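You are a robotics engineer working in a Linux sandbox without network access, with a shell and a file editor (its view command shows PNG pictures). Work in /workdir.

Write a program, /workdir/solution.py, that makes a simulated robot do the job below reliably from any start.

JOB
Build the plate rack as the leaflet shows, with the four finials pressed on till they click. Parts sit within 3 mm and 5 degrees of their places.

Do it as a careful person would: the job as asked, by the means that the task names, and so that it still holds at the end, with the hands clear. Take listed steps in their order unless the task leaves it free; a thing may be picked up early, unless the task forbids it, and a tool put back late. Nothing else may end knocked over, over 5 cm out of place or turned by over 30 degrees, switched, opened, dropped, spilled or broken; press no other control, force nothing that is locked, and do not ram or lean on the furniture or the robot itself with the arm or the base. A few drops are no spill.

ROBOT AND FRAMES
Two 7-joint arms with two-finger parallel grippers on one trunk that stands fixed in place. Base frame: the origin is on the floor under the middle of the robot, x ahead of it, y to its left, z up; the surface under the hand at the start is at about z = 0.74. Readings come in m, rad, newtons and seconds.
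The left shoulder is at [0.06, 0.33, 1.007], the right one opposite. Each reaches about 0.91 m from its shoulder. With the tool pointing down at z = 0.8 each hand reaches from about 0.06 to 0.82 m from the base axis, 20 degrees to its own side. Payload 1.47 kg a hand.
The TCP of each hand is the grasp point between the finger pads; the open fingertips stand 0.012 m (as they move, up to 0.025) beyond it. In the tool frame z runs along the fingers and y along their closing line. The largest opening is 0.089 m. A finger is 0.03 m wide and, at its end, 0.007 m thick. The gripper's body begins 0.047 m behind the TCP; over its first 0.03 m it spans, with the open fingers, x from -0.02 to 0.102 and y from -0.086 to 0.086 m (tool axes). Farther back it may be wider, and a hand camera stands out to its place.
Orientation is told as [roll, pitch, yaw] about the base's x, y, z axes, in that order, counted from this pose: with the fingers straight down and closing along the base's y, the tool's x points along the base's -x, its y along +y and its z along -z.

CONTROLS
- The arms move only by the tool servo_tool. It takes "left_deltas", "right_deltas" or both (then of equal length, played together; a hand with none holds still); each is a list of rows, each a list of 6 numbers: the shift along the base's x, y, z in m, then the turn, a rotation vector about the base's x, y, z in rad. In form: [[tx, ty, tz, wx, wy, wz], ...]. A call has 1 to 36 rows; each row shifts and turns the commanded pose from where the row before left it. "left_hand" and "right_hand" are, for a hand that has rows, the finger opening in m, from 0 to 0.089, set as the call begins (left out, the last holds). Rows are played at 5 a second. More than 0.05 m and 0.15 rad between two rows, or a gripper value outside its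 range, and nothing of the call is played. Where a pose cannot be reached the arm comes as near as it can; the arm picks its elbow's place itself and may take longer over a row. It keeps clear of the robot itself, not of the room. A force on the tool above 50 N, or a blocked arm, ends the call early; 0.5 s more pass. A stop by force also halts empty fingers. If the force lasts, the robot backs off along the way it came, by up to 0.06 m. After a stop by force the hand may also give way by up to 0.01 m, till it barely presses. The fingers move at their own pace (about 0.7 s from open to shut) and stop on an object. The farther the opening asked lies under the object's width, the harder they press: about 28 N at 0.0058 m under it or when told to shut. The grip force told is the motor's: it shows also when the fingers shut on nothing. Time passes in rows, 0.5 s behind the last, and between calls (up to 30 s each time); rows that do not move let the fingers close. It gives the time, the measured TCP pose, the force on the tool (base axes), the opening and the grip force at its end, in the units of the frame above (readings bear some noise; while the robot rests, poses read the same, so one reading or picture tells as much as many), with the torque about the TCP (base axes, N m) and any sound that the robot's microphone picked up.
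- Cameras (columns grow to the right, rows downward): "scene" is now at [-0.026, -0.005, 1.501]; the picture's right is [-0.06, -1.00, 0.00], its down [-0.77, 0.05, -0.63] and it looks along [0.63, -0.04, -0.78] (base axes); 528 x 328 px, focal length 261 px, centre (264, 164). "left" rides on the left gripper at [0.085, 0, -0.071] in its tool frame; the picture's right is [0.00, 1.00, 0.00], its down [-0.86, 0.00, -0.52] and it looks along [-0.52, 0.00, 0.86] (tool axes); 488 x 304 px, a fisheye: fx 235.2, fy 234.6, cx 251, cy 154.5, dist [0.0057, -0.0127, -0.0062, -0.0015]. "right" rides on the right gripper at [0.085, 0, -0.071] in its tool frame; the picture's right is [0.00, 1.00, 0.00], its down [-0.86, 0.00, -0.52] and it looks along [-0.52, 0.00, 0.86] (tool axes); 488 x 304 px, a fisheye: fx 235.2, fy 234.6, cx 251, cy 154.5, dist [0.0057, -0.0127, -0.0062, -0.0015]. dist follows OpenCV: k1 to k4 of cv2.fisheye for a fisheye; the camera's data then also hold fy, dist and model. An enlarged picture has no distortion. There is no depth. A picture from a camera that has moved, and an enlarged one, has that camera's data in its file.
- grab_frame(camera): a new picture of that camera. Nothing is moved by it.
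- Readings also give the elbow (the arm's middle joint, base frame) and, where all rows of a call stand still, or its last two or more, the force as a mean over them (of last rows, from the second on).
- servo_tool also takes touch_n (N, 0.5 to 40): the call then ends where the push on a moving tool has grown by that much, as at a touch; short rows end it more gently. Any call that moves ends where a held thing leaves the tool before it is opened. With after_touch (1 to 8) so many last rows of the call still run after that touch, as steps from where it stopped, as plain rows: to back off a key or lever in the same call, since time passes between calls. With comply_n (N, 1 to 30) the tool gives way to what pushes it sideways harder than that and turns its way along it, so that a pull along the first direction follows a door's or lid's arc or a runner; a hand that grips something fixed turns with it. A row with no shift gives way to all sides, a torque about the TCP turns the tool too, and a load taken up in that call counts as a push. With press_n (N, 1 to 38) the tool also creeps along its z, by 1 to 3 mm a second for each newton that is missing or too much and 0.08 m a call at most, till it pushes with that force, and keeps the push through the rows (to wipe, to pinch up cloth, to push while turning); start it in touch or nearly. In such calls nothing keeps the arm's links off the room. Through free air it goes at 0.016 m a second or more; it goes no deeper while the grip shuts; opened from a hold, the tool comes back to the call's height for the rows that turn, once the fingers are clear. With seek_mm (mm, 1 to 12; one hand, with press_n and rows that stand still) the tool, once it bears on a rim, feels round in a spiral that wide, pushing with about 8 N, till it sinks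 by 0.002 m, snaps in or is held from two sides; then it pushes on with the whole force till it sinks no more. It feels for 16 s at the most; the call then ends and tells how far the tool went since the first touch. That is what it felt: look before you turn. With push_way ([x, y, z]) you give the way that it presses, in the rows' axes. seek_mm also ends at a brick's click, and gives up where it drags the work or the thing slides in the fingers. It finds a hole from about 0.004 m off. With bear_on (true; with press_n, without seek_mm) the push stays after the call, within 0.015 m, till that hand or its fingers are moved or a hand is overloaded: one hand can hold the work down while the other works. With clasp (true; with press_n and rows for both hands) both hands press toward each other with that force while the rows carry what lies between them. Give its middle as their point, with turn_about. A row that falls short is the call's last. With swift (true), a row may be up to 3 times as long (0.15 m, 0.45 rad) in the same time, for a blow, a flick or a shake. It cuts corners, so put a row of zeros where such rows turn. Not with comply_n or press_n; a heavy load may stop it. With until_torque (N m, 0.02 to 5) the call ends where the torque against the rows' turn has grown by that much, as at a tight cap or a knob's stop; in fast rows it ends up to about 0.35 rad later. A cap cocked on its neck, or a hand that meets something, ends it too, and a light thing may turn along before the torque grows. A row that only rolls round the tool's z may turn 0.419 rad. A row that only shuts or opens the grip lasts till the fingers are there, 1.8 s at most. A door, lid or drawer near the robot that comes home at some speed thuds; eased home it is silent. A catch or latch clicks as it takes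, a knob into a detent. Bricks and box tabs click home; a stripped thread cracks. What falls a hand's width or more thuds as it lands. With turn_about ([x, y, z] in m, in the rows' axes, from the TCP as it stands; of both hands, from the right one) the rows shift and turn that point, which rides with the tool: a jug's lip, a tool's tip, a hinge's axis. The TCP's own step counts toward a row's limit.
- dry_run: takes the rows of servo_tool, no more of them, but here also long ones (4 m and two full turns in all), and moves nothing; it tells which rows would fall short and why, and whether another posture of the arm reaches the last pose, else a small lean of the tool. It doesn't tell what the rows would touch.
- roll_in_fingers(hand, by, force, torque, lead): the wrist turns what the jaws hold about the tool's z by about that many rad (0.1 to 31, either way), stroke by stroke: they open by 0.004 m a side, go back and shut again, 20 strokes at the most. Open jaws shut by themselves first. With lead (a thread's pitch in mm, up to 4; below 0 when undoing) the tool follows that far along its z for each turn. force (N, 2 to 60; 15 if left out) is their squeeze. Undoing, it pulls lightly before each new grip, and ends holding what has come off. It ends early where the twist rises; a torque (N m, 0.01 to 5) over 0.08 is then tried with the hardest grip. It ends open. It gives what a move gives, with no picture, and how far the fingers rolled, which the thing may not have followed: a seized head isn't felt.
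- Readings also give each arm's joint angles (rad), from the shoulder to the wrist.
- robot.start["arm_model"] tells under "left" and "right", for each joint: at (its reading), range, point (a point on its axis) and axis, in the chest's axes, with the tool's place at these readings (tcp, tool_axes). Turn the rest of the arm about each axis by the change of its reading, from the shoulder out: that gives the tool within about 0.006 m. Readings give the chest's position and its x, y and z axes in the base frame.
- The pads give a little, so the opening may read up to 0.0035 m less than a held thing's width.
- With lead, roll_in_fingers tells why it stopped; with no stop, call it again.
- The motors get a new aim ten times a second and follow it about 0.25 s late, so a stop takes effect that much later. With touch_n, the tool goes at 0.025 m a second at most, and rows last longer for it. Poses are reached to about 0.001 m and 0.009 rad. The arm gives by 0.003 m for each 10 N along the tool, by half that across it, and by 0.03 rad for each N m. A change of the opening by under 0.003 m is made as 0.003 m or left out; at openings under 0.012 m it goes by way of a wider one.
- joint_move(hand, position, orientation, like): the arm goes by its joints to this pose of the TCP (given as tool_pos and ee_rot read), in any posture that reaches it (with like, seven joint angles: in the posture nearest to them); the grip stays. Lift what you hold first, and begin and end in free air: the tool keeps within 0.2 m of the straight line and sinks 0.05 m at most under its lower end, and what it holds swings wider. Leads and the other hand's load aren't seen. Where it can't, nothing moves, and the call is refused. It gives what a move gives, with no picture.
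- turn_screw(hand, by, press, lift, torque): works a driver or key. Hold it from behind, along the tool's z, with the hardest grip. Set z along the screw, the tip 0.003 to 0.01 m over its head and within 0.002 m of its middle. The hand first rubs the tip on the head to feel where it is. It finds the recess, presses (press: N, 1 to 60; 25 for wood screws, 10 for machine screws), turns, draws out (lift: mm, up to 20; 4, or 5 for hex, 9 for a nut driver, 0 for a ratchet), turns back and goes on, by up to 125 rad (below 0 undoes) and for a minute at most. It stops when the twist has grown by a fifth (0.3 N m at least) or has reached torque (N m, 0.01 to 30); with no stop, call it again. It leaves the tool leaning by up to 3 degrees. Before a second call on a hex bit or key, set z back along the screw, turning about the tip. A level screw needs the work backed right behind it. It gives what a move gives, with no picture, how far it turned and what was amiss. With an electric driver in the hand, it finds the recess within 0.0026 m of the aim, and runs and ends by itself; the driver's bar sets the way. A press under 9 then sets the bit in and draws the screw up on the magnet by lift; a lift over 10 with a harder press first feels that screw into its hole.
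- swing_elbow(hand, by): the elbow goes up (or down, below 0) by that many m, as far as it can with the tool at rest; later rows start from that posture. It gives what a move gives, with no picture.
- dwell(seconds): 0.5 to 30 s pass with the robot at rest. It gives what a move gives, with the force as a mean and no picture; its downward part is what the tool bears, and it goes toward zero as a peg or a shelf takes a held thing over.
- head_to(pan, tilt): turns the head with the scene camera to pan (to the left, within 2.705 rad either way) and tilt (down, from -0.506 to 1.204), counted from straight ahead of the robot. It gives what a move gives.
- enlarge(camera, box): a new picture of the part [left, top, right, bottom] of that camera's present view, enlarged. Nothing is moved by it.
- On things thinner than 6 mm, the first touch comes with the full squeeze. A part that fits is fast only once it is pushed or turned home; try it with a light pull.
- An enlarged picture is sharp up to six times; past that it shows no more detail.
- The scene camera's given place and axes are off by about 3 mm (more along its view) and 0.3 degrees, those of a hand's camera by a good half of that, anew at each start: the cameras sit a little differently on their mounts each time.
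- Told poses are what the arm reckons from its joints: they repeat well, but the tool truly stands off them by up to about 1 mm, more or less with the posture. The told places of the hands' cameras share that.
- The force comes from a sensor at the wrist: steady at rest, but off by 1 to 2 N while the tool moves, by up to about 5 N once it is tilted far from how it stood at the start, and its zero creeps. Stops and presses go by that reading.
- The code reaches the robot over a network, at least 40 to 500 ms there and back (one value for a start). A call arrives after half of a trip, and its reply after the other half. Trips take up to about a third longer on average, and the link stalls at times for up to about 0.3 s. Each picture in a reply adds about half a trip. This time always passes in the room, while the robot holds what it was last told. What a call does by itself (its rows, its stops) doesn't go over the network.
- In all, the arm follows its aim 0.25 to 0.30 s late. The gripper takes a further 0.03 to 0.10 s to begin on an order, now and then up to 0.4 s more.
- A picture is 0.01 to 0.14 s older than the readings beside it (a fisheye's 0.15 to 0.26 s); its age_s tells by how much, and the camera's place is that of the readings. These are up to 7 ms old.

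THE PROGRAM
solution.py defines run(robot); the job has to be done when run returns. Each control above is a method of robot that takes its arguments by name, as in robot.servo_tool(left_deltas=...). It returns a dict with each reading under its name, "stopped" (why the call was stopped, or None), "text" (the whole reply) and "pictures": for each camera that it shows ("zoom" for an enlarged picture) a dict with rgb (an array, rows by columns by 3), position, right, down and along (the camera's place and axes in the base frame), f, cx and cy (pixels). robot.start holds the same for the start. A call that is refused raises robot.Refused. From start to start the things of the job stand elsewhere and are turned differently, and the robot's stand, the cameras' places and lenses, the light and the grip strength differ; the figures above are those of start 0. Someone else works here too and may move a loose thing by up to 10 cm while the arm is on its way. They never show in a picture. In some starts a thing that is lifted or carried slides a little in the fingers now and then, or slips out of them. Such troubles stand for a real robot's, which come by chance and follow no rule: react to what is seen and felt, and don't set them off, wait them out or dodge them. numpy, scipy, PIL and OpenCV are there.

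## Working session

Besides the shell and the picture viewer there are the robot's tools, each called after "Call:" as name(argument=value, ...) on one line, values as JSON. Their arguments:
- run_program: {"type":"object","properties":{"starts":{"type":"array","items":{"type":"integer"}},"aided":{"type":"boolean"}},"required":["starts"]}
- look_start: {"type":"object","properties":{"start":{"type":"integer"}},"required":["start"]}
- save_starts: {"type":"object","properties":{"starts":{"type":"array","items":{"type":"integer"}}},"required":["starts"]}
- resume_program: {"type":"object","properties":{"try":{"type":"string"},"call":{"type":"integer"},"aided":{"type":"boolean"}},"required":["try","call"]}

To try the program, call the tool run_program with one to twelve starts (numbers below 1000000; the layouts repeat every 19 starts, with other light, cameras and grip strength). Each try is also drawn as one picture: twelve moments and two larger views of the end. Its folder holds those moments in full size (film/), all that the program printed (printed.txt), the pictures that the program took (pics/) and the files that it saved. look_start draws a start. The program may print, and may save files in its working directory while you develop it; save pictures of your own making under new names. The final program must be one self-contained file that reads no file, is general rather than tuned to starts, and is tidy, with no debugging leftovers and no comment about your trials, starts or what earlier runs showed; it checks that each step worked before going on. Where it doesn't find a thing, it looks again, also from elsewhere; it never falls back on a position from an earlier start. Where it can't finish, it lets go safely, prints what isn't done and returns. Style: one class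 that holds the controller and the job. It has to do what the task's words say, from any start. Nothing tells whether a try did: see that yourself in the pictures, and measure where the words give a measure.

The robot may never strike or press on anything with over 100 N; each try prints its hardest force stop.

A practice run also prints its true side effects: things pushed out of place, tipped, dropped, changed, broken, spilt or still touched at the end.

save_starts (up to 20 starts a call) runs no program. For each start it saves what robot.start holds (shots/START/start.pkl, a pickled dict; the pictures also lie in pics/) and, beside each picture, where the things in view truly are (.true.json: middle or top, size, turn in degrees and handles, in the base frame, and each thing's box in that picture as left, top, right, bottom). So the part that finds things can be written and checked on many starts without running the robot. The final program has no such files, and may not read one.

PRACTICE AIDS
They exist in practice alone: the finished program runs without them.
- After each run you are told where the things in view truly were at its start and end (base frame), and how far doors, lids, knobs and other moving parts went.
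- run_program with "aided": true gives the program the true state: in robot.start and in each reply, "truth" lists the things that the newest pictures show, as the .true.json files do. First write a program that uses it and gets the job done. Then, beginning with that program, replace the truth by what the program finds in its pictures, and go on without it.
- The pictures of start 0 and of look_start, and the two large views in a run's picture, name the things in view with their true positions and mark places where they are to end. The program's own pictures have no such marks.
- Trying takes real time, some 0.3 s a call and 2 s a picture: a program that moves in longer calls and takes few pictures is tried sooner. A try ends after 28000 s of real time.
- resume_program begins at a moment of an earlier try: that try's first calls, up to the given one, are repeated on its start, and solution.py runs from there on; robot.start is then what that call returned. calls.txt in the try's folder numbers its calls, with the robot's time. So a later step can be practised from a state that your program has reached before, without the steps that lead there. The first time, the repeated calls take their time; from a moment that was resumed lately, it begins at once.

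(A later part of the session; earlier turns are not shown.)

```bash
cd /workdir && cat src/d_find.py src/d_stray.py
```

```text
    # ------------------------------------------------------------------ finding things

    def all_of(self, *kinds, state=None):
        return [thing for thing in self.things if thing.kind in kinds and state in (None, thing.state)]

    def forget(self, thing):
        self.things = [other for other in self.things if other is not thing]

    @staticmethod
    def tints(rgb):
        """Redness, yellowness and brightness, on a log scale."""
        logs = np.log(rgb + 6)
        return np.stack([logs[..., 0] - logs[..., 1], logs[..., 1] - logs[..., 2], logs.mean(-1)], -1)

    def colours(self, rgb, camera):
        """Masks of the pixels that have the colour of each material."""
        table, wood_redness = self.palette[camera]
        red, yellow, light = np.moveaxis((self.tints(rgb) - table) / (wood_redness, wood_redness, 1), -1, 0)
        return {'table': (red < 0.35) & (abs(yellow) < 0.3),
                'paper': (red > 0.3) & (red < 0.75) & (yellow < 0) & (light > 0.1),
                'orange': (red > 1.1) & (yellow > 0.6),
                'wood': (red > 0.72) & (red < 1.35) & (yellow < 0.5) & (light > 0.1),
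                'walnut': (red > 1.25) & (yellow < 0.75) & (light < 0.2)}

    def top_view(self, views):
        """The head camera's views laid onto the table, sorted into colours."""
        level = self.table + 0.02
        grid = np.stack(np.broadcast_arrays(MAP_X[:, None], MAP_Y, level), -1)
        rgb, seen = np.zeros(grid.shape, np.float32), np.zeros(grid.shape[:2], bool)
        for view in sorted(views, key=lambda view: view.f):
            pixels = project(view, grid)[0]
            inside = ((pixels > 1) & (pixels < np.array(view.rgb.shape[1::-1]) - 2)).all(-1)
            rgb[inside] = sample(view.rgb, pixels)[inside]
            seen |= inside
        top = SimpleNamespace(views=views, eye=views[0].pose[:3, 3], level=level)
        seen &= ~self.shadow(top, views[0].screens)
        if 'scene' not in self.palette:
            middle = self.tints(rgb[seen & (abs(grid[..., 0] - 0.6) < 0.25) & (abs(grid[..., 1]) < 0.5)])
            green = middle[:, 0] < np.percentile(middle[:, 0], 10) + 0.04
            self.palette['scene'] = [np.median(middle[green], 0), 0.175]
        vars(top).update({name: mask & seen for name, mask in self.colours(rgb, 'scene').items()})
        return top

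    @staticmethod
    def along_sight(top, points, level):
        """Where the lines of sight to these points cross a level."""
        return top.eye + (points - top.eye) * ((level - top.eye[2]) / (points[..., 2:] - top.eye[2]))

    def shadow(self, top, bodies):
        """The cells of the top view that these solids cover."""
        mask = np.zeros((len(MAP_X), len(MAP_Y)), np.uint8)
        for frame, half, is_round in bodies:
            points = corners((frame, half + 0.002, is_round))
            points[:, 2] = np.minimum(points[:, 2], top.eye[2] - 0.01)
            cells = (self.along_sight(top, points, top.level)[:, 1::-1] - (MAP_Y[0], MAP_X[0])) / CELL
            cv2.fillConvexPoly(mask, cv2.convexHull(np.round(cells).astype(np.int32)), 1)
        return mask > 0

    def unexplained(self, top, mask):
        """The part of a mask that lies over the table and that no known thing covers."""
        known = [solid for thing in self.things for solid in solids(thing.kind, thing.pose)]
        return mask & ~self.shadow(top, known) & (MAP_X[:, None] > self.table_edge + 0.01)

    def best_overlay(self, top, mask, weigh, radius, yaws, level):
        """The score and pose at which a pattern of weights covers the most of a mask."""
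        steps = np.arange(-round(radius / CELL), round(radius / CELL) + 1) * CELL
        x, y = np.meshgrid(steps, steps, indexing='ij')
        best = (-1.0, None)
        for yaw in yaws:
            weights = weigh(x * np.cos(yaw) + y * np.sin(yaw), y * np.cos(yaw) - x * np.sin(yaw))
            weights = (weights / weights[weights > 0].sum()).astype(np.float32)
            score = cv2.filter2D(mask.astype(np.float32), -1, weights, borderType=cv2.BORDER_CONSTANT)
            row, column = np.unravel_index(score.argmax(), score.shape)
            if score[row, column] > best[0]:
                spot = self.along_sight(top, np.array([MAP_X[row], MAP_Y[column], top.level]), level)
                best = (score[row, column], upright(spot, yaw))
        return best

    def find_board(self, top, kind, mask, level, yaws=np.radians(np.arange(0, 180, 3))):
        """The pose of the best match for a board whose top lies at that level, or None."""
        (long, wide, thick), holes, _ = BOARDS[kind]

        def weigh(x, y):
            outside = np.maximum(abs(x) - long / 2, abs(y) - wide / 2)
            weights = np.where(outside < 0, 1.0, -0.7 * (outside < 0.012))
            for hole_x, hole_y in holes:
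                weights[np.hypot(x - hole_x, y - hole_y) < BORE] = -1
            return weights

        score, frame = self.best_overlay(top, self.unexplained(top, mask), weigh,
                                         np.hypot(long, wide) / 2 + 0.015, yaws, level)
        return raised(frame, -thick) if score > 0.25 else None

    def adopt(self, views, guesses, sigma, need, pivot=np.eye(4)):
        """Fits each guess (a list of things) and keeps the best one if it is really there."""
        known, best = self.things, None
        for things in guesses:
            self.things = known + things
            group = self.group(things, sigma, things[0].pose @ pivot)
            self.fit(views, [group])
            if group.quality > (best.quality if best else need):
                best = group
        self.things = known + (best.things if best else [])
        return best

    def find_base(self, top):
        frame = self.find_board(top, 'base', top.wood, self.table + 0.022)
        if frame is not None:
            frame = upright(frame[:3, 3], wrap(yaw_of(frame) - np.pi / 2, np.pi) + np.pi / 2)
            found = self.adopt(top.views, [[thing_at('base', frame, 'built')]],
                               (0.004, 0.004, FIXED, FIXED, FIXED, 0.03), 0.45)
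            self.base = found and found.things[0]

    def find_holder(self, top):
        """Finds the peg holder, full of pegs, and which way round it stands."""
        frame = self.find_board(top, 'holder', top.orange, self.table + 0.013)
        if frame is not None:
            frames = [upright((*frame[:2, 3], self.table), yaw_of(frame) + flip) for flip in (0, np.pi)]
            guesses = [[thing_at('holder', frame, 'fixed')]
                       + [thing_at(kind, frame @ pose(spot), 'stored') for kind, spot in POCKETS]
                       for frame in frames]
            self.adopt(top.views, guesses, (0.008, 0.012, FIXED, FIXED, FIXED, 0.03), 0.3)

    def find_battens(self, top):
        def weigh(x, y):
            outside = np.maximum(abs(x) - 0.113, abs(abs(y) - 0.084) - 0.008)
            return np.where(outside < 0, 1.0, -0.3 * (outside < 0.02))

        score, frame = self.best_overlay(top, self.unexplained(top, top.orange), weigh, 0.17,
                                         np.radians(np.arange(0, 180, 5)), self.table + 0.01)
        if score > 0.05:
            pair = [thing_at('batten', frame @ pose((0, y, -0.01)), 'fixed') for y in (-0.084, 0.084)]
            self.adopt(top.views, [pair], (0.012, 0.003, FIXED, FIXED, FIXED, 0.01), 0.0)

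    def find_leaflet(self, top):
        """The leaflet is only an obstacle: a sheet that leans back from its lower edge."""
        def weigh(x, y):
            return np.where((abs(x) < 0.217) & (y > 0) & (y < 0.03), 1.0,
                            -1.0 * ((abs(x) < 0.25) & (abs(y) < 0.03)))

        score, frame = self.best_overlay(top, top.paper & (MAP_X[:, None] > 0.55), weigh, 0.26,
                                         np.radians(np.arange(-130, -49, 3)), self.table)
        if score > 0.2:
            self.things.append(thing_at('leaflet', frame @ pose(rotation=turn([-0.55, 0, 0])), 'fixed'))

    def find_bar(self, top, kind):
        """Finds a rail or a strip, which may lie on the battens, off them, or askew on one."""
        mask = top.wood if kind == 'rail' else top.walnut
        frame = self.find_board(top, kind, mask, self.table + 0.008 + BOARDS[kind][0][2])
        if frame is None:
            return None
        middle = pose(BOARDS[kind][0][2] / 2 * UP)
        guesses = [[thing_at(kind, frame @ middle @ pose(rotation=turn([roll, 0, 0])) @ inverse(middle))]
                   for roll in (0, -0.7, 0.7)]
        return self.adopt(top.views, guesses, (0.005, 0.003, 0.003, 0.15, 0.03, 0.025), 0.4)

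    def blobs(self, top, mask, smallest, largest):
        """The patches of a mask with an area in that range, each as points on the map's level."""
        mask = cv2.morphologyEx(self.unexplained(top, mask).astype(np.uint8), cv2.MORPH_OPEN,
                                np.ones((3, 3), np.uint8))
        count, labels, stats, _ = cv2.connectedComponentsWithStats(mask)
        for label in np.argsort(-stats[1:, cv2.CC_STAT_AREA]) + 1:
            if smallest < stats[label, cv2.CC_STAT_AREA] * CELL ** 2 < largest:
                rows, columns = np.nonzero(labels == label)
                yield np.c_[MAP_X[rows], MAP_Y[columns], np.full(len(rows), top.level)]

    def find_finials(self, top):
        for blob in self.blobs(top, top.walnut | top.orange, 0.00012, 0.002):
            spot = self.along_sight(top, blob.mean(0), self.table + 0.014)
            if len(self.all_of('finial')) < 4:
                self.adopt(top.views, [[thing_at('finial', raised(pose(spot), -0.014))]],
                           (0.006, 0.006, FIXED, FIXED, FIXED, FIXED), 0.55)

    def find_missing(self, top):
        """Looks in a top view for everything that the model lacks."""
        if self.base is None:
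            self.find_base(top)
        if not self.all_of('leaflet'):
            self.find_leaflet(top)
        if not self.all_of('holder'):
            self.find_holder(top)
        for kind in ('rail', 'strip'):
            while len(self.all_of(kind)) < 2 and self.find_bar(top, kind):
                pass
        if not self.all_of('batten'):
            self.find_battens(top)
        self.find_finials(top)

    def map_table(self, top):
        """Notes the table's near edge and where it is bare."""
        table = cv2.morphologyEx(top.table.astype(np.uint8), cv2.MORPH_CLOSE, np.ones((13, 13), np.uint8))
        row = (table[:, abs(MAP_Y) < 0.15].mean(1) > 0.7).argmax()
        self.table_edge = self.along_sight(top, np.array([MAP_X[row], 0, top.level]), self.table)[0] + 0.015
        self.bare = cv2.distanceTransform(table, cv2.DIST_L2, 3) * CELL

    def survey(self):
        """Looks over the whole table with the head camera, both arms aside."""
        self.use(None)
        self.lens['scene'] = self.robot.grab_frame(camera='scene')['pictures']['scene']
        views = [self.view_of('scene', self.lens['scene'])]
        for near, far in ((0.3, 0.62), (0.56, 0.98)):
            for middle in (0.42, 0.0, -0.42):
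                views.append(self.look('scene', [(x, middle + y, self.table)
                                                 for x in (near, far) for y in (-0.23, 0.23)]))
        top = self.top_view(views)
        top.views = views[1:]
        self.map_table(top)
        self.check_known(top.views)
        self.find_missing(top)

    def rack(self):
        return [self.base] + [thing for thing in self.things
                              if thing.state == 'built' and thing is not self.base]

    def rack_group(self, doubt=0.002):
        return self.group(self.rack(), (doubt, doubt, FIXED, FIXED, FIXED, 5 * doubt))

    def loose_group(self, part):
        """A loose part with the freedom that its way of lying leaves it."""
        if part.kind in BOARDS:
            return self.group([part], (0.006, 0.003, 0.006, 0.08, 0.03, 0.015))
        if part.state == 'stored':
            return self.group([part], (0.0015, 0.0015, 0.0003, 0.008, 0.008, FIXED))
        return self.group([part], (0.004, 0.004, FIXED, FIXED, FIXED, FIXED))

    def refit(self, views, group, need=0.5):
        """Fits a group anew. Returns if it is there, or None if too little of it is in view."""
        poses = [thing.pose for thing in group.things]
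        self.fit(views, [group])
        if group.count >= 20 and group.quality > need:
            return True
        for thing, frame in zip(group.things, poses):
            thing.pose = frame
        return False if group.count >= 20 else None

    def check_known(self, views):
        """Refits what the model holds, and forgets the loose things that are no longer there."""
        for holder in self.all_of('holder'):
            pegs = self.all_of('post', 'dowel', state='stored')
            self.refit(views, self.group([holder] + pegs, (0.004, 0.004, FIXED, FIXED, FIXED, 0.01)))
        if self.all_of('batten'):
            self.refit(views, self.group(self.all_of('batten'), (0.004, 0.004, FIXED, FIXED, FIXED, 0.01)))
        if self.base and not self.refit(views, self.rack_group(0.005)):
            self.forget(self.base)
            self.base = None
        for part in self.all_of(*SLOTS, state='loose'):
            if self.refit(views, self.loose_group(part), 0.65) is False:
                self.forget(part)

    # ------------------------------------------------------------------ finding parts that fell

    def expected(self, view):
        """What the model puts at each pixel: its depth, and the name of its colour."""
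        size = np.array(view.rgb.shape[1::-1])
        pixels = np.stack(np.meshgrid(*map(np.arange, size)), -1)
        far = apply(view.pose, 2 * np.dstack([(pixels - view.centre) / view.f, np.ones(size[::-1])]))
        share, colour = np.zeros(size[::-1]), np.full(size[::-1], 'table', 'U6')
        bodies = [(solid, 'hand') for solid in view.screens]
        bodies += [(solid, COLOUR[thing.kind]) for thing in self.things
                   for solid in solids(thing.kind, thing.pose)]
        for solid, name in bodies:
            grow = {'hand': 0.003, 'paper': 0.02}.get(name, 0.001)
            ends = project(view, corners((solid[0], solid[1] + grow, False)))[0]
            ends = np.clip(ends, 0, size).astype(int)
            box = np.s_[ends[:, 1].min():ends[:, 1].max() + 2, ends[:, 0].min():ends[:, 0].max() + 2]
            nearness = crossing(far[box], view.pose[:3, 3], solid, grow)
            colour[box][nearness > share[box]] = name
            share[box] = np.maximum(share[box], nearness)
        return 2 * (1 - share) * ~np.isin(colour, ('hand', 'paper')), colour

    def clues(self, view, kind):
        """The view with only those edges and colours that speak for an unknown part of a kind."""
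        depth, colour = self.expected(view)
        edge = self.edge_points(view, self.things)
        along = edge.normals[:, ::-1] * (1, -1) * 16 * edge.unit[:, None]
        unknown = np.ones(depth.shape, np.uint8)
        cv2.polylines(unknown, np.stack([edge.pixels - along / 2, edge.pixels + along / 2], 1).astype(np.int32),
                      False, 0, 5)
        masks, own = self.colours(view.rgb, view.camera), COLOUR[kind]
        other = masks['table'] | masks['orange' if own == 'wood' else 'wood']
        hue = np.where(masks[own], np.where(colour == own, 0.2, 1.0), -1.0 * other)
        self.edge_maps(view, 1)
        return SimpleNamespace(pose=view.pose, f=view.f, centre=view.centre, depth=depth,
                               hue=blur(hue, 2), maps={0: view.maps[0] * unknown * (depth > 0)})

    @staticmethod
    def pixels_of(clue, points):
        """The rows and columns of points in a view, and which of them nothing hides."""
        pixels, depth = project(clue, points)
        inside = np.clip(pixels + 0.5, 0, np.array(clue.depth.shape[::-1]) - 1)
        at = inside[..., 1].astype(int), inside[..., 0].astype(int)
        return at, (inside == pixels + 0.5).all(-1) & (depth < clue.depth[at] + 0.004)

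    def likeness(self, clues, kind, middles, axes, blurred):
        """How well sticks with these middles and axes (length, width, thickness) suit the clues."""
        if kind in BOARDS:
            half = np.array(BOARDS[kind][0]) / 2
            along = np.linspace(-0.95, 0.95, 12) * half[0]
        else:
            along = np.linspace(-0.9, 0.9, 10) * middle_of(kind)[2]
            radius = np.interp(along + middle_of(kind)[2], *TURNED[kind].T[::-1])
        line = middles[:, None] + along[:, None] * axes[:, None, 0]
        height = line[..., 2] - self.table
        score = 40 * np.minimum(height.min(1) - 0.004, 0) - 2 * height.mean(1)
        for clue in clues:
            side = np.cross(axes[:, 0], middles - clue.pose[:3, 3])
            side /= length(side)[:, None]
            if kind in BOARDS:
                radius = (abs(np.einsum('nij,nj->ni', axes, side)) @ half)[:, None]
            normal = project(clue, middles + 0.001 * side)[0] - project(clue, middles)[0]
            direction = np.round(np.arctan2(normal[:, 1], normal[:, 0]) * 12 / np.pi).astype(int) % 12
            scale = clue.f / length(middles[0] - clue.pose[:3, 3])
            maps = self.edge_maps(clue, int(2 ** np.clip(np.round(np.log2(blurred * scale)), 0, 4)))
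            edges = []
            for sign in (1, -1):
                at, shown = self.pixels_of(clue, line + sign * radius[..., None] * side[:, None])
                edges.append(maps[(direction[:, None], *at)] * shown)
            at, shown = self.pixels_of(clue, line)
            merit = np.minimum(*edges) + np.mean(edges, 0) + clue.hue[at] - 0.5
            score += (merit * shown).mean(1) / len(clues)
        return score

    def stray_poses(self, views, kind, spot):
        """The likeliest poses of an unknown part of a kind that lies or stands near a spot."""
        clues = [self.clues(view, kind) for view in views]
        points = self.random.uniform((-0.25, -0.25, 0.003), (0.25, 0.25, 0.15), (300000, 3))
        points += (*spot[:2], self.table)
        promise = np.zeros(len(points))
        for clue in clues:
            at, shown = self.pixels_of(clue, points)
            promise += shown * (clue.hue + 2 * blur(clue.maps[0].max(0), 5) - 0.5)[at]
        seeds = np.repeat(points[np.argsort(-promise)[:3000]], 20, 0)
        lying = self.random.normal(size=seeds.shape)
        lying[:, 2] *= self.random.random(len(seeds)) ** 2
        ways = np.where(self.random.random((len(seeds), 1)) < 0.1, UP, lying / length(lying)[:, None])
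        reach = BOARDS[kind][0][0] / 2 if kind in BOARDS else middle_of(kind)[2]
        tries = np.c_[seeds + reach * ways * self.random.uniform(-1, 1, (len(seeds), 1)), ways,
                      self.random.normal(size=seeds.shape) * 0.3 + UP]
        for blurred, keep in ((0.007, 600), (0.005, 300), (0.004, 150), (0.003, 80), (0.002, 40), (0.001, 40)):
            ways = tries[:, 3:6] / length(tries[:, 3:6])[:, None]
            across = np.cross(tries[:, 6:], ways)
            across /= length(across)[:, None]
            axes = np.stack([ways, across, np.cross(ways, across)], 1)
            score = self.likeness(clues, kind, tries[:, :3], axes, blurred)
            order = np.argsort(-score)
            places = np.unique(np.round(tries[order, :3] / (3 * blurred)), axis=0, return_index=True)[1]
            best = order[np.sort(places)[:keep]]
            found = [(tries[k, :3], axes[k]) for k in best if score[k] > 0.1]
            parents = np.repeat(np.c_[tries[best, :3], ways[best], axes[best, 2]], 12000 // keep, 0)
            noise = self.random.normal(size=parents.shape) * np.repeat((0.6, 0.7 / reach, 100), 3)
            noise[:, :3] += 2 * self.random.normal(size=(len(noise), 1)) * parents[:, 3:6]
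            tries = parents + blurred * noise * self.random.random((len(noise), 1))
        return found

    def find_stray(self, views, kind, spot):
        """Adds a part of a kind to the model if the views show an unknown one. Returns it."""
        tried = []
        for middle, axes in self.stray_poses(views, kind, spot):
            if len(tried) == 3 or any(length(middle - other) < 0.02 for other in tried):
                continue
            tried.append(middle)
            if kind in BOARDS:
                turns = [axes.T @ turn([roll, 0, 0]) for roll in (0, -0.6, 0.6, np.pi / 2)]
                sigma = (0.006, 0.003, 0.003, 0.15, 0.02, 0.02)
            elif kind == 'finial':
                turns = [np.eye(3)] + [turn(yaw * UP) @ turn([0, np.pi / 2, 0])
                                       for yaw in np.arange(8) * np.pi / 4]
                sigma = (0.002, 0.002, 0.002, 0.15, 0.15, FIXED)
            else:
                turns = [axes[[1, 2, 0]].T @ turn([flip, 0, 0]) for flip in (0, np.pi)]
                sigma = (0.002, 0.002, 0.005, 0.03, 0.03, FIXED)
            guesses = [[thing_at(kind, pose(middle, axes) @ pose(-middle_of(kind)))] for axes in turns]
            found = self.adopt(views, guesses, sigma, 0.5, pose(middle_of(kind)))
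            if found:
                part = found.things[0]
                if part.pose[2, 2] < 0 and kind not in ('post', 'finial'):
                    part.pose = part.pose @ flip_of(kind)
                return part
        return None
```

```bash
cd /workdir && cat src/e_plan.py
```

```text
    # ------------------------------------------------------------------ planning

    def hand_skin(self, opening):
        """Points on the hand in the tool's frame, and the room that each should be given."""
        key = round(opening, 3)
        if key not in self.skins:
            patches = [skin(solid, step) for solid, step in zip(
                hand_solids(np.eye(4), key), (0.006, 0.006, 0.01, 0.01, 0.013, 0.013, 0.02))]
            room = [np.full(len(patch), 0.005 * (k > 3)) for k, patch in enumerate(patches)]
            self.skins[key] = np.concatenate(patches), np.concatenate(room)
        return self.skins[key]

    def gap(self, points, room=0.0, skip=()):
        """The least distance from these points to any known thing, up to 0.06."""
        least = 0.06
        low, high = points.min(0) - least, points.max(0) + least
        for thing in self.things:
            if not any(thing is other for other in skip):
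                for solid in solids(thing.kind, thing.pose):
                    extent = abs(solid[0][:3, :3]) @ solid[1]
                    if ((solid[0][:3, 3] + extent > low) & (solid[0][:3, 3] - extent < high)).all():
                        least = min(least, (distance(points, solid) - room).min())
        return least

    def clearance(self, tool, opening, skip=()):
        """The hand's distance from the things on the table; below zero if it meets the table."""
        points, room = self.hand_skin(opening)
        points = apply(tool, points)
        above = (points[:, 2] - room).min() - self.table + 0.001
        return above if above < 0 else self.gap(points, room, skip)

    @staticmethod
    def part_skin(kind, frame):
        return np.concatenate([skin(solid, 0.01) for solid in solids(kind, frame)])

    @staticmethod
    def drawn_in(hand, tool):
        """The pose, brought toward the shoulder until the arm reaches it."""
        tool = tool.copy()
        while stretch(hand, tool) > 0.638:
            away = tool[:3, 3] - SHOULDER[hand]
            tool[:3, 3] -= 0.005 * away / length(away)
        return tool

    def travel(self, hand, goal, grip=None):
        """Takes the hand to a pose, by the lowest way over everything in between."""
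        start, opening = self.aim[hand], self.opening(hand) if grip is None else grip
        load = self.held if self.held is not None and self.held.hand == hand else None
        carried = self.part_skin(load.kind, load.grip) if load else None

        def room(tool):
            least = self.clearance(tool, opening, [load])
            return min(least, self.gap(apply(tool, carried), skip=[load])) if load else least

        def is_clear(tool):
            need = [at_end + 0.5 * length(tool[:2, 3] - end[:2, 3])
                    + 0.05 * abs(heading_of(tool) - heading_of(end)) for end, at_end in ends]
            return room(tool) > min(0.02, *need) - 0.001

        ends = [(end, room(end)) for end in (start, goal)]
        for level in min(start[2, 3], goal[2, 3]) + np.arange(0, 0.36, 0.015):
            way = [start, *(self.drawn_in(hand, raised(end, level - end[2, 3]))
                            for end in (start, goal) if level > end[2, 3]), goal]
            if all(is_clear(tool) for a, b in zip(way, way[1:]) for tool in between(a, b, 0.015)):
                return self.glide(hand, *way[1:], grip=grip)
        raise RuntimeError(f'there is no free way for the {hand} hand')

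    @staticmethod
    def spins(hand, kind, frame):
        """The frames that describe the same placing of a part, each with a cost."""
        if kind in BOARDS:
            return [(frame, 0.0), (frame @ upright((0, 0, 0), np.pi), 0.0)]
        return [(frame @ upright((0, 0, 0), bearing(hand, frame) + off - yaw_of(frame)), 0.25 * abs(off))
                for off in (0, -0.4, 0.4, -0.8, 0.8, -1.2, 1.2, -1.6, 1.6)]

    def stance(self, hand, part, frame, grip, lift, gaps):
        """The best way to stand the hand on a part at that pose: (cost, tool, opening) or None."""
        best = None
        for spun, cost in self.spins(hand, part.kind, frame):
            tool = spun @ grip
            poses = tool, raised(tool, lift)
            cost += 8 * max(0.0, *(stretch(hand, p) - 0.605 for p in poses))
            cost += 0.3 * max(0.0, abs(heading_of(tool) - bearing(hand, tool)) - 1.3)
            if not all(reachable(hand, p) for p in poses):
                continue
            for gap in gaps:
                narrow = cost + 40 * (gaps[0] - gap)
                if best and narrow >= best[0]:
                    break
                opening = WIDTH[part.kind] + 2 * gap
                free = self.clearance(tool, opening, [part])
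                total = narrow + 120 * max(0.0, 0.005 - free)
                if free > 0.0005 and not (best and total >= best[0]):
                    best = (total, tool, opening)
        return best

    def plan(self, part, goal, entry, hands=SIDE):
        """Chooses a hand and a grip with which a part can be taken and brought to a goal."""
        best = None
        source = self.levelled(part)
        for (grip, cost), hand in itertools.product(sorted(grips(part.kind), key=lambda g: g[1]), hands):
            cost += 0.05 * (hand != self.working)
            if best and cost >= best.cost:
                continue
            take = self.stance(hand, part, source, grip, 0.05, (0.01, 0.006, 0.003))
            if take is None or (best and cost + take[0] >= best.cost):
                continue
            early = 0.019 if part.kind == 'dowel' else 0.005
            give = self.stance(hand, part, raised(goal, early), grip, entry + 0.012 - early, (0.004,))
            if give and not (best and cost + take[0] + give[0] >= best.cost):
                best = SimpleNamespace(cost=cost + take[0] + give[0], hand=hand, opening=take[2],
                                       take=inverse(source) @ take[1], heading=heading_of(give[1]))
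        return best

    @staticmethod
    def roll_of(bar):
        return np.arctan2(bar.pose[2, 1], bar.pose[2, 2])

    def levelled(self, part):
        """A part's pose for gripping: that of a bar without its roll, resting as low as it does."""
        if part.kind not in BOARDS:
            return part.pose
        (_, wide, thick), roll = BOARDS[part.kind][0], self.roll_of(part)
        under = (wide * abs(np.sin(roll)) + thick * abs(np.cos(roll))) / 2
        frame = part.pose @ pose(thick / 2 * UP, turn([-roll, 0, 0])) @ pose(-under * UP)
        return raised(frame, max(0.0, self.table - frame[2, 3]))

    def bare_around(self, frame):
        """How far from a place the table was seen to be bare."""
        row, column = np.round((frame[:2, 3] - (MAP_X[0], MAP_Y[0])) / CELL).astype(int)
        return self.bare[row, column]

    def free_spot(self, part):
        """A place on the table to set a part down, from where it can be taken to the rack."""
        yaws = (0.0, np.pi / 2) if part.kind in BOARDS else (0.0,)
        spots = [upright((x, y, self.table), yaw) for x in np.arange(self.table_edge + 0.06, 0.7, 0.03)
                 for y in np.arange(-0.57, 0.58, 0.03) for yaw in yaws]
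        spots.sort(key=lambda spot: length(spot[:2, 3] - part.pose[:2, 3])
                   + 0.1 * (part.kind in BOARDS) * abs(wrap(yaw_of(spot) - yaw_of(part.pose), np.pi)))

        def is_free(spot):
            points = self.part_skin(part.kind, spot)
            return (self.bare_around(spot) > 0.03 and points[:, 0].min() > self.table_edge + 0.02
                    and self.gap(points, skip=[part]) > 0.045 and not self.in_the_way(part, spot, 0.05))

        for spot in itertools.islice(filter(is_free, spots), 40):
            plan = self.plan(part, spot, 0.03)
            if plan and self.usable(part, spot):
                return spot, plan
        raise RuntimeError(f'there is no free place for a {part.kind}')

    def sweep(self, site):
        """The base's poses on its way to a site."""
        shift = site[:3, 3] - self.base.pose[:3, 3]
        return [pose(share * shift) @ self.base.pose
                for share in np.linspace(0, 1, 2 + int(length(shift) / 0.02))]

    def in_the_way(self, thing, frame, margin, site=None):
        """Whether the base would come too near to a thing at that pose on its way to the site."""
        points = self.part_skin(thing.kind, frame)
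        gaps = [distance(points, solids('base', step)[0]).min()
                for step in self.sweep(self.site if site is None else site)]
        return (min(gaps) < min(margin, gaps[0] - 0.002)
                or (thing.state == 'loose' and gaps[-1] < margin))

    def usable(self, part, frame):
        """Whether a part at that pose could be taken to each of its slots once the rack stands."""
        known, was = self.things, part.pose
        earlier = list(SLOTS)[:list(SLOTS).index(part.kind)]
        self.things = [thing for thing in known if thing.state != 'built' and thing.kind not in earlier]
        self.things += [thing_at(kind, self.site @ pose(slot)) for kind in earlier for slot in SLOTS[kind]]
        self.things.append(thing_at('base', self.site))
        part.pose = frame
        plans = [self.plan(part, self.site @ pose(slot), ENTRY[part.kind]) for slot in SLOTS[part.kind]]
        self.things, part.pose = known, was
        good = sum(plan is not None and plan.cost < 1.6 for plan in plans)
        return good >= 2

    def tow_pose(self, shift):
        """A hand, and the pose that dips its fingers' corners into two holes of the base."""
        for tilt, row in itertools.product((0.6, 0.5, 0.75), sorted(ROWS, reverse=True)):
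            spot = apply(self.base.pose, (0, row, 0.015))
            heading = wrap(yaw_of(self.base.pose) - np.pi / 2, np.pi)
            axes, ahead = tool_axes(heading, tilt), np.array([np.cos(heading), np.sin(heading), 0])
            corner = spot - 0.007 / np.tan(2 * tilt) * ahead
            tool = pose(corner - axes @ (-0.015, 0, fingertip(TOW_OPENING)), axes)
            path = [raised(tool, 0.05)] + [pose(share * shift) @ tool for share in np.linspace(0, 1, 5)]
            for hand in sorted(SIDE, key=lambda hand: abs(stretch(hand, tool) - 0.55)):
                if all(reachable(hand, step) and stretch(hand, step) > 0.26
                       and self.clearance(step, TOW_OPENING, self.all_of('base', 'finial')) > 0.004
                       for step in path):
                    return hand, tool
        return None

    def choose_site(self):
        """The nearest place for the base at which the hands reach the whole rack with ease."""
        def strain(site):
            ends = apply(site, SLOTS['post'])[:, :2]
            reach = {hand: length(ends - SHOULDER[hand][:2]) for hand in SIDE}
            middles = apply(site, [(-0.05, y, 0) for y in ROWS])[:, :2]
            over = [reach['left'].max() - 0.765, np.minimum(*reach.values()).max() - 0.68,
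                    length(middles - SHOULDER['right'][:2]).max() - 0.675]
            shift = length(site[:2, 3] - self.base.pose[:2, 3])
            return shift + 0.08 * (shift > 0) + 5 * np.maximum(over, 0).sum()

        steps = 0.015 * np.arange(-20, 21)
        sites = sorted((pose((x, y, 0)) @ self.base.pose for x in steps for y in steps), key=strain)
        best = (np.inf, self.base.pose)
        for site in sites:
            cost, shift = strain(site), site[:3, 3] - self.base.pose[:3, 3]
            if cost > best[0]:
                break
            if shift.any() and corners(solids('base', site)[0])[:, 0].min() < self.table_edge + 0.03:
                continue
            for thing in self.things:
                if thing.state in ('fixed', 'loose') and cost < best[0]:
                    price = {'finial': 0.04, 'rail': 0.15, 'strip': 0.15}.get(thing.kind, 2.0)
                    cost += price if self.in_the_way(thing, thing.pose, 0.018, site) else 0
                    if thing.kind in ('rail', 'strip'):
                        near = distance(self.part_skin(thing.kind, thing.pose), solids('base', site)[0])
                        cost += 2 * max(0.0, 0.065 - np.median(near))
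            if cost < best[0] and (not shift.any() or self.tow_pose(shift)):
                best = (cost, site)
        return best[1]
```

```bash
cd /workdir && cat src/f_job.py src/z_dev.py
```

```text
    # ------------------------------------------------------------------ getting ready

    def vantage(self, hand, point, off, tilts, away=0.28):
        """A tool pose from which the hand's camera looks at a point, or None."""
        for tilt in tilts:
            tool = pose((0, 0, 0), tool_axes(bearing(hand, pose(point)) + off, tilt))
            eye = tool @ self.eye[hand]
            tool[:3, 3] = point - away * eye[:3, 2] - eye[:3, 3]
            if reachable(hand, tool) and self.clearance(tool, 0.089) > 0.025:
                return tool
        return None

    def calibrate(self):
        """Measures how the three cameras sit, from views of the base out of several directions."""
        base = self.base
        views = [self.look_at('scene', [base])]
        found = self.group([base], (0.004, 0.004, FIXED, FIXED, FIXED, 0.02))
        matches = self.fit(views, [found])
        for hand in ('right', 'left'):
            for offs in ((-1.0, -0.7, -0.4), (0.0,), (1.0, 0.7, 0.4)):
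                tools = (self.vantage(hand, apply(base.pose, 0.022 * UP), off, np.arange(0.1, 1.2, 0.1))
                         for off in offs)
                tool = next((tool for tool in tools if tool is not None), None)
                if tool is None:
                    continue
                self.use(hand)
                self.travel(hand, tool, grip=0.089)
                view = self.look_at(hand, [base])
                found = self.group([base], (0.005, 0.005, 0.003, 0.005, 0.005, 0.01))
                seen = self.fit([view], [found])
                if found.quality < 0.6 or length(base.pose[:3, 3] - found.start[:3, 3]) > 0.015:
                    base.pose = found.start
                    raise RuntimeError('the base is not where it was seen')
                self.learn_colours(view)
                matches += seen
        base.pose = upright((*base.pose[:2, 3], TABLE), yaw_of(base.pose))
        found = self.group([base], (0.02, 0.02, 0.002, FIXED, FIXED, 0.05))
        mounts = dict(self.mount)
        for match in matches:
            match.group, match.trust = found, match.trust * (abs(match.miss) < 1.2) * 0.02
            match.view.pose = match.view.told @ twist(mounts[match.view.camera])
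        for _ in range(4):
            self.adjust(matches, [found], mounts, MOUNT_DOUBT, np.inf)
        self.mount = mounts
        self.things = [raised_thing for raised_thing in self.things if raised_thing is base]
        self.table = base.pose[2, 3]

    def learn_colours(self, view):
        """Notes how the table and the base's wood look to a hand's camera."""
        tints = self.tints(view.rgb)
        spots = [(x, y, 0.022) for x in PITCHES for y in (-0.02, 0, 0.02)]
        wood = np.median(sample(tints, project(view, apply(self.base.pose, [spots]))[0])[0], 0)
        lit = tints[tints[..., 2] > wood[2] - 1.0]
        table = np.median(lit[lit[:, 0] < np.percentile(lit[:, 0], 15) + 0.03], 0)
        self.palette.setdefault(view.camera, [table, wood[0] - table[0]])

    def make_room(self):
        """Slides the base to where both hands reach it, after clearing its way."""
        self.site = self.choose_site()
        for part in self.all_of('rail', 'strip', 'finial', state='loose'):
            if self.in_the_way(part, part.pose, 0.018) or (
                    part.kind == 'finial' and not self.usable(part, part.pose)):
                self.shift_aside(part)
        shift = self.site[:3, 3] - self.base.pose[:3, 3]
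        if length(shift) > 0.005:
            self.slide_base(shift)
        if length(self.site[:2, 3] - self.base.pose[:2, 3]) > 0.025:
            raise RuntimeError('the base did not slide to its site')
        self.site = self.base.pose

    def slide_base(self, shift):
        """Hooks the fingertips into the base's holes and tows it along the table."""
        stand, was = self.tow_pose(shift), self.base.pose
        if stand is None:
            raise RuntimeError('no hand gets at the base')
        hand, hooked = stand
        self.use(hand)
        self.travel(hand, raised(hooked, 0.05), grip=TOW_OPENING)
        views = [self.look_at(camera, [self.base], 0.02) for camera in (hand, 'scene')]
        if not self.refit(views, self.rack_group(0.004)):
            raise RuntimeError('the base is not where it was seen')
        hooked = self.base.pose @ inverse(was) @ hooked
        self.glide(hand, raised(hooked, 0.02), pace=0.012)
        if self.feel(hand, (raised(hooked, -0.004), 0.002), force=3.0) > 0.0075:
            raise RuntimeError('the fingers missed the holes of the base')
        self.move(hand, (raised(self.aim[hand], -0.001), 0.002))
        start = self.aim[hand]
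        goal = pose(shift * (1 + 0.003 / length(shift))) @ start
        for _ in range(3):
            if self.feel(hand, (goal, 0.005), force=14.0) < 0.008:
                break
        moved = (self.tool(hand)[:3, 3] - start[:3, 3]) * (1, 1, 0)
        self.shift_group(self.rack_group(), np.r_[self.base.pose[:3, :3].T @ moved, 0, 0, 0])
        self.ease(hand)
        self.move(hand, (raised(self.aim[hand], 0.012), 0.004))
        self.glide(hand, self.drawn_in(hand, raised(self.aim[hand], 0.05)), pace=0.012)
        views = [self.look_at(camera, [self.base], 0.02) for camera in (hand, 'scene')]
        if not self.refit(views, self.rack_group(0.006)):
            raise RuntimeError('the base did not follow the fingers')

    # ------------------------------------------------------------------ handling parts

    def pick(self, part, goal, entry, plan):
        """Checks a part from close by, takes it and lifts it. Returns the plan that was used."""
        for _ in range(3):
            hand, planned = plan.hand, self.levelled(part) @ plan.take
            self.use(hand)
            self.travel(hand, raised(planned, 0.05), grip=plan.opening)
            self.check_part(hand, part)
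            take = self.levelled(part) @ plan.take
            if (length(untwist(inverse(planned) @ take) * (1, 1, 1, .1, .1, .1)) < 0.006
                    and self.clearance(take, plan.opening, [part]) > 0):
                break
            plan = self.plan(part, goal, entry)
            if plan is None:
                raise RuntimeError(f'a {part.kind} cannot be taken where it lies')
        else:
            raise RuntimeError(f'a {part.kind} does not hold still')
        self.move(hand, (raised(take, 0.04), 0.01))
        if self.feel(hand, (raised(take, 0.006), 0.005), (take, 0.002), force=3.5) > 0.003:
            raise RuntimeError(f'the fingers met something on their way to a {part.kind}')
        if self.now['stopped']:
            self.move(hand, (raised(self.aim[hand], 0.0015), 0.002))
        self.set_grip(hand, 0.0)
        if abs(self.opening(hand) - WIDTH[part.kind]) > 0.005:
            self.set_grip(hand, plan.opening)
            raise RuntimeError(f'the fingers did not close on a {part.kind}')
        part.grip, part.hand, part.origin = self.centred(part, hand), hand, (part.pose, part.state)
        self.held, part.state = part, 'held'
        self.glide(hand, raised(self.aim[hand], 0.035), pace=0.012)
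        return plan

    def check_part(self, hand, part):
        """Measures a loose part from above, and the bars beside it."""
        views = [self.look_at(hand, [part], 0.03)]
        if part.kind in BOARDS:
            views.append(self.look_at('scene', [part], 0.03))
        if not self.refit(views, self.loose_group(part)):
            self.forget(part)
            raise RuntimeError(f'a {part.kind} is not where it was seen')

    def centred(self, part, hand):
        """A part's pose in the tool's frame once the jaws have closed on it."""
        grip = inverse(self.tool(hand)) @ part.pose
        axis = grip[:3, 0 if part.kind in BOARDS else 2]
        square = Rotation.align_vectors([axis * (1, 0, 1)], [axis])[0].as_matrix()
        pads = pose(fingertip(WIDTH[part.kind]) * UP)
        grip = pads @ pose(rotation=square) @ inverse(pads) @ grip
        return pose((0, -solids(part.kind, grip)[0][0][1, 3], 0)) @ grip

    def set_down(self, goal, heading, state='loose'):
        """Stands the held part on the table, or in the holder, and takes the hand off it."""
        part = self.held
        hand, down = part.hand, self.tool_for(goal @ inverse(self.levelled(part)) @ part.pose, heading)
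        self.travel(hand, raised(down, 0.025))
        self.feel(hand, (raised(down, 0.008), 0.005), (raised(down, -0.006), 0.002), force=3.0)
        self.let_go(hand, WIDTH[part.kind] + 0.016)
        part.pose, part.state = upright((*part.pose[:2, 3], goal[2, 3]), yaw_of(part.pose)), state
        self.glide(hand, raised(self.aim[hand], 0.05), pace=0.012)
        self.check_part(hand, part)

    def shift_aside(self, part):
        spot, plan = self.free_spot(part)
        self.set_down(spot, self.pick(part, spot, 0.03, plan).heading)

    def tool_for(self, goal, heading):
        """The tool pose that puts the held part at a goal, heading about that way."""
        tool = goal @ inverse(self.held.grip)
        swing = heading - heading_of(tool)
        if self.held.kind in BOARDS:
            swing = np.pi * round(swing / np.pi)
        middle = solids(self.held.kind, goal)[0][0][:3, 3]
        return upright(middle, swing) @ pose(-middle) @ tool

    def measure_hold(self):
        """Fits the held part and the rack in the same pictures."""
        part, hand = self.held, self.held.hand
        if part.kind in BOARDS:
            close = self.look_at(hand, [part])
        else:
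            close = self.look(hand, corners((part.pose, np.array([0.06, 0.06, 0.001]), True)))
        views = [close, self.look_at('scene', self.rack() + [part], 0.0)]
        pads = self.tool(hand) @ pose((fingertip(WIDTH[part.kind]) - 0.005) * UP)
        for slide, swing, doubt in ((0.0015, 0.025, 0.0015), (0.006, 0.15, 0.006)):
            poses = [(thing, thing.pose) for thing in self.things]
            groups = [self.rack_group(doubt),
                      self.group([part], (slide, 0.0004, slide, 0.004, swing, 0.004), pads)]
            self.fit(views, groups)
            if min(group.quality for group in groups) > 0.5:
                part.grip = inverse(self.tool(hand)) @ part.pose
                return
            for thing, frame in poses:
                thing.pose = frame
        raise RuntimeError(f'the {part.kind} in the hand and the rack cannot be made out')

    def align(self, slot, heading):
        """Holds the part just over its slot. Returns the tool pose that seats it."""
        part, hand = self.held, self.held.hand
        above = ENTRY[part.kind] + 0.009
        self.travel(hand, raised(self.tool_for(self.base.pose @ pose(slot), heading), above + 0.005))
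        for _ in range(5):
            self.measure_hold()
            seated = self.tool_for(self.base.pose @ pose(slot), heading)
            off = untwist(inverse(self.tool(hand)) @ raised(seated, self.tool(hand)[2, 3] - seated[2, 3]))
            if not reachable(hand, raised(seated, above)):
                raise RuntimeError(f'the {part.kind} sits too far askew in the hand')
            self.glide(hand, raised(seated, above), pace=0.01)
            if length(off[:3]) < 0.004 and length(off[3:]) < 0.03:
                foot = self.base.pose @ pose(slot)
                return pose(foot[:3, 3] - part.pose[:3, 3] + self.tool(hand)[:3, 3], seated[:3, :3])
        raise RuntimeError(f'the {part.kind} does not come to rest over its place')

    def insert(self, slot, heading):
        """Lowers the held part into its slot and lets it go there."""
        part, hand = self.held, self.held.hand
        for _ in range(4):
            seated = self.align(slot, heading)
            over = self.aim[hand]
            early = next(lift for lift in np.arange(0, 0.06, 0.0005)
                         if self.clearance(raised(seated, lift), WIDTH[part.kind], [part]) > 0.0012)
            if self.lower(seated, early):
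                break
            self.glide(hand, over, pace=0.008)
        else:
            raise RuntimeError(f'the {part.kind} does not go into its place')
        self.let_go(hand, WIDTH[part.kind] + 0.009)
        part.state, part.slot = 'started', slot
        clear = raised(seated, max(ENTRY[part.kind] + 0.012, 0.04))
        self.move(hand, (raised(self.aim[hand], 0.008), 0.004), (clear, 0.015))
        if part.kind == 'dowel':
            part.pose = raised(self.base.pose @ pose(slot), ENTRY['dowel'] - 0.004)
            self.tamp(part, 0.022)
        if part.kind == 'dowel' or (part.kind == 'finial' and not self.clicked):
            self.tamp(part)
        part.pose, part.state = self.base.pose @ pose(slot), 'built'

    def lower(self, seated, early):
        """Feels the held part onto the rack and pushes it down. Returns if it has gone in."""
        part, hand = self.held, self.held.hand
        entry, free = ENTRY[part.kind], self.force(hand)

        def depth():
            return seated[2, 3] + entry - self.tool(hand)[2, 3]

        legs = [(raised(seated, entry + 0.005), 0.004), (raised(seated, entry - 0.005), 0.002)]
        if part.kind in ('post', 'rail', 'strip'):
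            legs += [(raised(seated, early + 0.004), 0.005), (raised(seated, early - 0.003), 0.002)]
        self.feel(hand, *legs, force=4.0)
        self.clicked = False
        if part.kind == 'dowel':
            self.push(hand, raised(seated, entry - 0.013), 22, free)
            self.push(hand, raised(seated, early), 8, free, 0.024)
        elif part.kind == 'finial':
            self.push(hand, raised(seated, -0.002), 17, free)
        elif 0.004 < depth() < entry - early - 0.002:
            self.push(hand, raised(seated, early), 16, free)
        self.ease(hand)
        return depth() > {'dowel': 0.008, 'finial': 0.002}.get(part.kind, entry - early - 0.003)

    def push(self, hand, goal, force, free, stride=0.005):
        """Pushes straight down to a goal, till it clicks or needs more than that force."""
        sunk = 0.0
        for _ in range(36):
            tool, load = self.tool(hand), self.force(hand) - free
            left = tool[2, 3] - goal[2, 3]
            if left < 0.0008 or load[2] > force or self.clicked:
                return
            # The arm gives sideways under load; this keeps the fingertips on their line.
            wanted = pose(0.0003 * load * (1, 1, 0)) @ raised(goal, left)
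            straight = wanted @ inverse(tool) @ self.aim[hand]
            step = min(left + 0.0005, max(2 * sunk, 0.003), stride)
            self.move(hand, (squared(raised(straight, -step)), max(0.002, step / 5)))
            sunk = tool[2, 3] - self.tool(hand)[2, 3]

    def ease(self, hand):
        """Takes the push off the tool without moving it."""
        if length(self.tool(hand)[:3, 3] - self.aim[hand][:3, 3]) > 0.002:
            self.move(hand, (self.tool(hand), 0.004))

    def tamp(self, part, leave=0.0):
        """Presses on a part's top with the shut fingers until it is that much over its place."""
        place = self.base.pose @ pose(part.slot)
        top = apply(place, (TURNED[part.kind][-1, 1] + leave) * UP)
        proud = max(part.pose[2, 3] - place[2, 3] - leave, 0.0)
        ways = sorted(itertools.product(SIDE, (0, 0.1, 0.2, 0.35, 0.5, 0.65), (0, -0.6, 0.6)),
                      key=lambda way: way[1] + 0.6 * (way[0] != self.working))
        for hand, tilt, off in ways:
            axes = tool_axes(bearing(hand, place) + off, tilt)
            edge = -0.0135 if tilt and part.kind == 'dowel' else 0.0
            down = pose(top - axes @ (edge, 0, fingertip(0)), axes)
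            over = raised(down, proud + 0.006)
            if (reachable(hand, over) and stretch(hand, over) < 0.62
                    and self.clearance(raised(down, 0.004), 0.0, [part]) > 0.002):
                break
        else:
            raise RuntimeError(f'no hand can press on the {part.kind}')
        self.use(hand)
        self.travel(hand, over, grip=0.0)
        free, self.clicked = self.force(hand), False
        self.feel(hand, (down, 0.004), force=3.0)
        if leave:
            self.push(hand, down, 40, free, 0.012)
        else:
            self.push(hand, raised(down, -0.002), 40, free)
        short = self.tool(hand)[2, 3] - down[2, 3]
        self.ease(hand)
        self.move(hand, (raised(down, 0.012 + short), 0.006))
        part.pose = raised(place, leave + short)
        if short > 0.0025 and not (part.kind == 'finial' and self.clicked):
            raise RuntimeError(f'the {part.kind} does not go down')

    # ------------------------------------------------------------------ the job

    def open_slots(self, kind):
        filled = [part.slot for part in self.all_of(kind, state='built')]
        return [slot for slot in SLOTS[kind] if slot not in filled]

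    def add_part(self, kind):
        """Takes the handiest part of a kind to one of its open slots."""
        parts = [part for part in self.all_of(kind) if part.state != 'built']
        if not parts:
            raise RuntimeError(f'no {kind} is to be seen')
        slots = sorted(self.open_slots(kind), key=lambda slot: (-slot[1], slot[0]))
        if kind in ('post', 'dowel'):
            parts = sorted(parts, key=lambda part: part.pose[0, 3] + 0.2 * part.pose[1, 3])[:1]
        if kind != 'finial':
            slots = sorted(slots, key=lambda slot: slot[1])[:1]
        flat = [part for part in parts if kind not in BOARDS or abs(self.roll_of(part)) < 0.2]
        choices = [(self.plan(part, self.base.pose @ pose(slot), ENTRY[kind]), part, slot)
                   for part in flat for slot in slots]
        choices = [choice for choice in choices if choice[0]]
        if not choices:
            return self.shift_aside(parts[0])
        plan, part, slot = min(choices, key=lambda choice: choice[0].cost)
        plan = self.pick(part, self.base.pose @ pose(slot), ENTRY[kind], plan)
        self.insert(slot, plan.heading)

    def recover(self):
        """Frees the working hand after a failed step, and looks at the table anew."""
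        hand = self.working
        if hand is not None:
            self.aim[hand] = self.tool(hand)
            if self.held is not None:
                frame, state = self.held.origin
                self.set_down(frame, bearing(hand, frame), state)
            self.glide(hand, self.drawn_in(hand, raised(self.aim[hand], 0.05)), pace=0.012)
        self.survey()

    def persist(self, step, tries=4):
        """Does a step; if it fails, recovers and does it again."""
        for attempt in range(tries):
            try:
                if attempt:
                    self.recover()
                return step()
            except RuntimeError as trouble:
                print(f'Trouble: {trouble}.')
                if attempt == tries - 1:
                    raise

    def build(self):
        self.unfold()
        self.survey()
        self.persist(self.calibrate)
        self.survey()
        self.persist(self.make_room)
        self.assemble()

    def assemble(self):
        for kind in SLOTS:
            while self.open_slots(kind):
                self.persist(lambda: self.add_part(kind))
        self.use(None)


def run(robot):
    RackBuilder(robot).build()


# ---- development tracing (not part of the final program)
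import time as _time, traceback as _tb, os as _os, pickle as _pk
np.set_printoptions(precision=4, suppress=True, linewidth=200)
_log = open('trace.txt', 'w', buffering=1)
_depth = [0]; _PICKLE = True
_npic = [0]
def _f(a):
    if isinstance(a, SimpleNamespace):
        if hasattr(a, 'kind'): return f"{a.kind}@{_f(a.pose)}"
        if hasattr(a, 'take'): return f"plan({a.hand} c={a.cost:.2f} o={a.opening:.3f} take={_f(a.take)} h={a.heading:.2f})"
        return 'ns'
    if isinstance(a, np.ndarray) and a.shape == (4, 4):
        p = ' '.join(f'{x:.4f}' for x in a[:3, 3])
        if a[2, 2] < -0.05: return f"[{p} h{np.degrees(heading_of(a)):.1f} t{np.degrees(np.arccos(min(1,-a[2,2]))):.1f}]"
        return f"[{p} y{np.degrees(yaw_of(a)):.1f} l{np.degrees(lean_of(a)):.1f}]"
    if isinstance(a, (float, np.floating)): return f'{a:.4f}'
    if isinstance(a, (tuple, list)): return '(' + ','.join(map(_f, a)) + ')'
    return str(a) if isinstance(a, (str, int, np.ndarray, type(None))) else type(a).__name__
def _say(s): _log.write('  ' * _depth[0] + s + '\n')
def _trace(name):
    old = getattr(RackBuilder, name)
    def new(self, *a, **k):
        _say(f"{name} {' '.join(map(_f, a))} t={self.now['time']:.0f}")
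        if name in ("add_part", "recover") and _depth[0] == 0 and _PICKLE:
            _pk.dump({k: v for k, v in self.__dict__.items() if k not in ('robot', 'skins')}, open(f'st{_ncall[0]:03d}.pkl', 'wb'))
        _depth[0] += 1
        try: r = old(self, *a, **k)
        finally: _depth[0] -= 1
        if r is not None: _say(f'  ={_f(r)}')
        if name in ('survey', 'calibrate'):
            _say('  things ' + ' '.join(_f(t) for t in self.things if t.state == 'loose' or t.kind in ('base', 'holder')))
        if name == 'calibrate': _say(f"  table {self.table:.4f} mounts { {c: (m * 1000).round(1).tolist() for c, m in self.mount.items()} }")
        return r
    setattr(RackBuilder, name, new)
for _n in _TRACE:
    if hasattr(RackBuilder, _n): _trace(_n)
_call = RackBuilder.call
_ncall = [0]
def _call2(self, control, **k):
    r = _call(self, control, **k)
    h = 'left' if 'left_deltas' in k else 'right' if 'right_deltas' in k else None
    if h:
        extra = [l for l in r['text'].split('\n') if any(w in l for w in ('reach', 'click', 'thud', 'ound'))]
        _say(f"#{_ncall[0]} {h[0]} n{len(k[h + '_deltas'])} {'T%.1f' % k['touch_n'] if 'touch_n' in k else ''} {_f(self.tool(h))} F{self.force(h)} o{self.opening(h)} {(r['stopped'] or '').replace('stopped in row','STOP').replace(' hand): the force on the tool changed by as much as was asked','touch').split(';')[0]} {' '.join(extra)[:200]}")
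    return r
RackBuilder.call = _call2
_fit = RackBuilder.fit
def _fit2(self, views, groups, *a, **k):
    ms = _fit(self, views, groups, *a, **k)
    tag = ''
    if len(views) <= 3:
        ims = []
        for v in views:
            im = np.clip(v.rgb, 0, 255).astype(np.uint8).copy()
            for m in ms:
                if m.view is v:
                    for u, ok in zip(project(v, apply(m.group.frame, m.local))[0], m.trust * (abs(m.miss) < 1.2)):
                        cv2.circle(im, (int(u[0] * 16), int(u[1] * 16)), 14, (0, 0, 255) if ok > 0.5 else (255, 0, 0), -1, cv2.LINE_AA, 4)
            ims.append(np.pad(im, ((0, 488 - im.shape[0]), (0, 0), (0, 0))))
        _npic[0] += 1; tag = f'ov{_npic[0]:03d}'
        cv2.imwrite(tag + '.jpg', np.hstack(ims)[..., ::-1], [cv2.IMWRITE_JPEG_QUALITY, 88])
    _say(f"fit {tag} " + ' | '.join(f"{g.things[0].kind} q{g.quality:.2f} n{g.count} d{(untwist(inverse(g.start) @ g.frame) * 1000).round(1)}" for g in groups))
    return ms
RackBuilder.fit = _fit2
_seen = []
_words = set()
def _truth(t):
    m = np.array(t.get('centre') or (0, 0, 0), float)
    if not any(n == t.get('name') and length(m - p) < 0.003 and abs(t['tilt'] - a) < 2 for n, p, a in _seen):
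        _seen.append((t.get('name'), m, t['tilt']))
        _say(f"TRUTH {t['name'].split()[-1]} {m} y{t['yaw']:.0f} t{t['tilt']} {t['foot_top_z']}")
class _Robot:
    def __init__(s, r): s._r = r; s.start = r.start; s.Refused = r.Refused
    def __getattr__(s, n):
        f = getattr(s._r, n)
        def g(**k):
            _ncall[0] += 1
            r = f(**k)
            for i, t in enumerate(r.get('truth') or []):
                _truth(t)
            for l in r.get('text', '').split('\n'):
                if 'heard' in l: _say('SOUND ' + l)
                w = l.split(':')[0]
                if w not in _words and len(w) < 40: _words.add(w); _say('WORD ' + l[:150])
            return r
        return g
_run = run
def run(robot):
    t = _time.time()
    try: _run(_Robot(robot))
    except Exception:
        _say(_tb.format_exc()); print(_tb.format_exc()[-160:])
    print('real', round(_time.time() - t), 'cpu', round(_time.process_time()))
```

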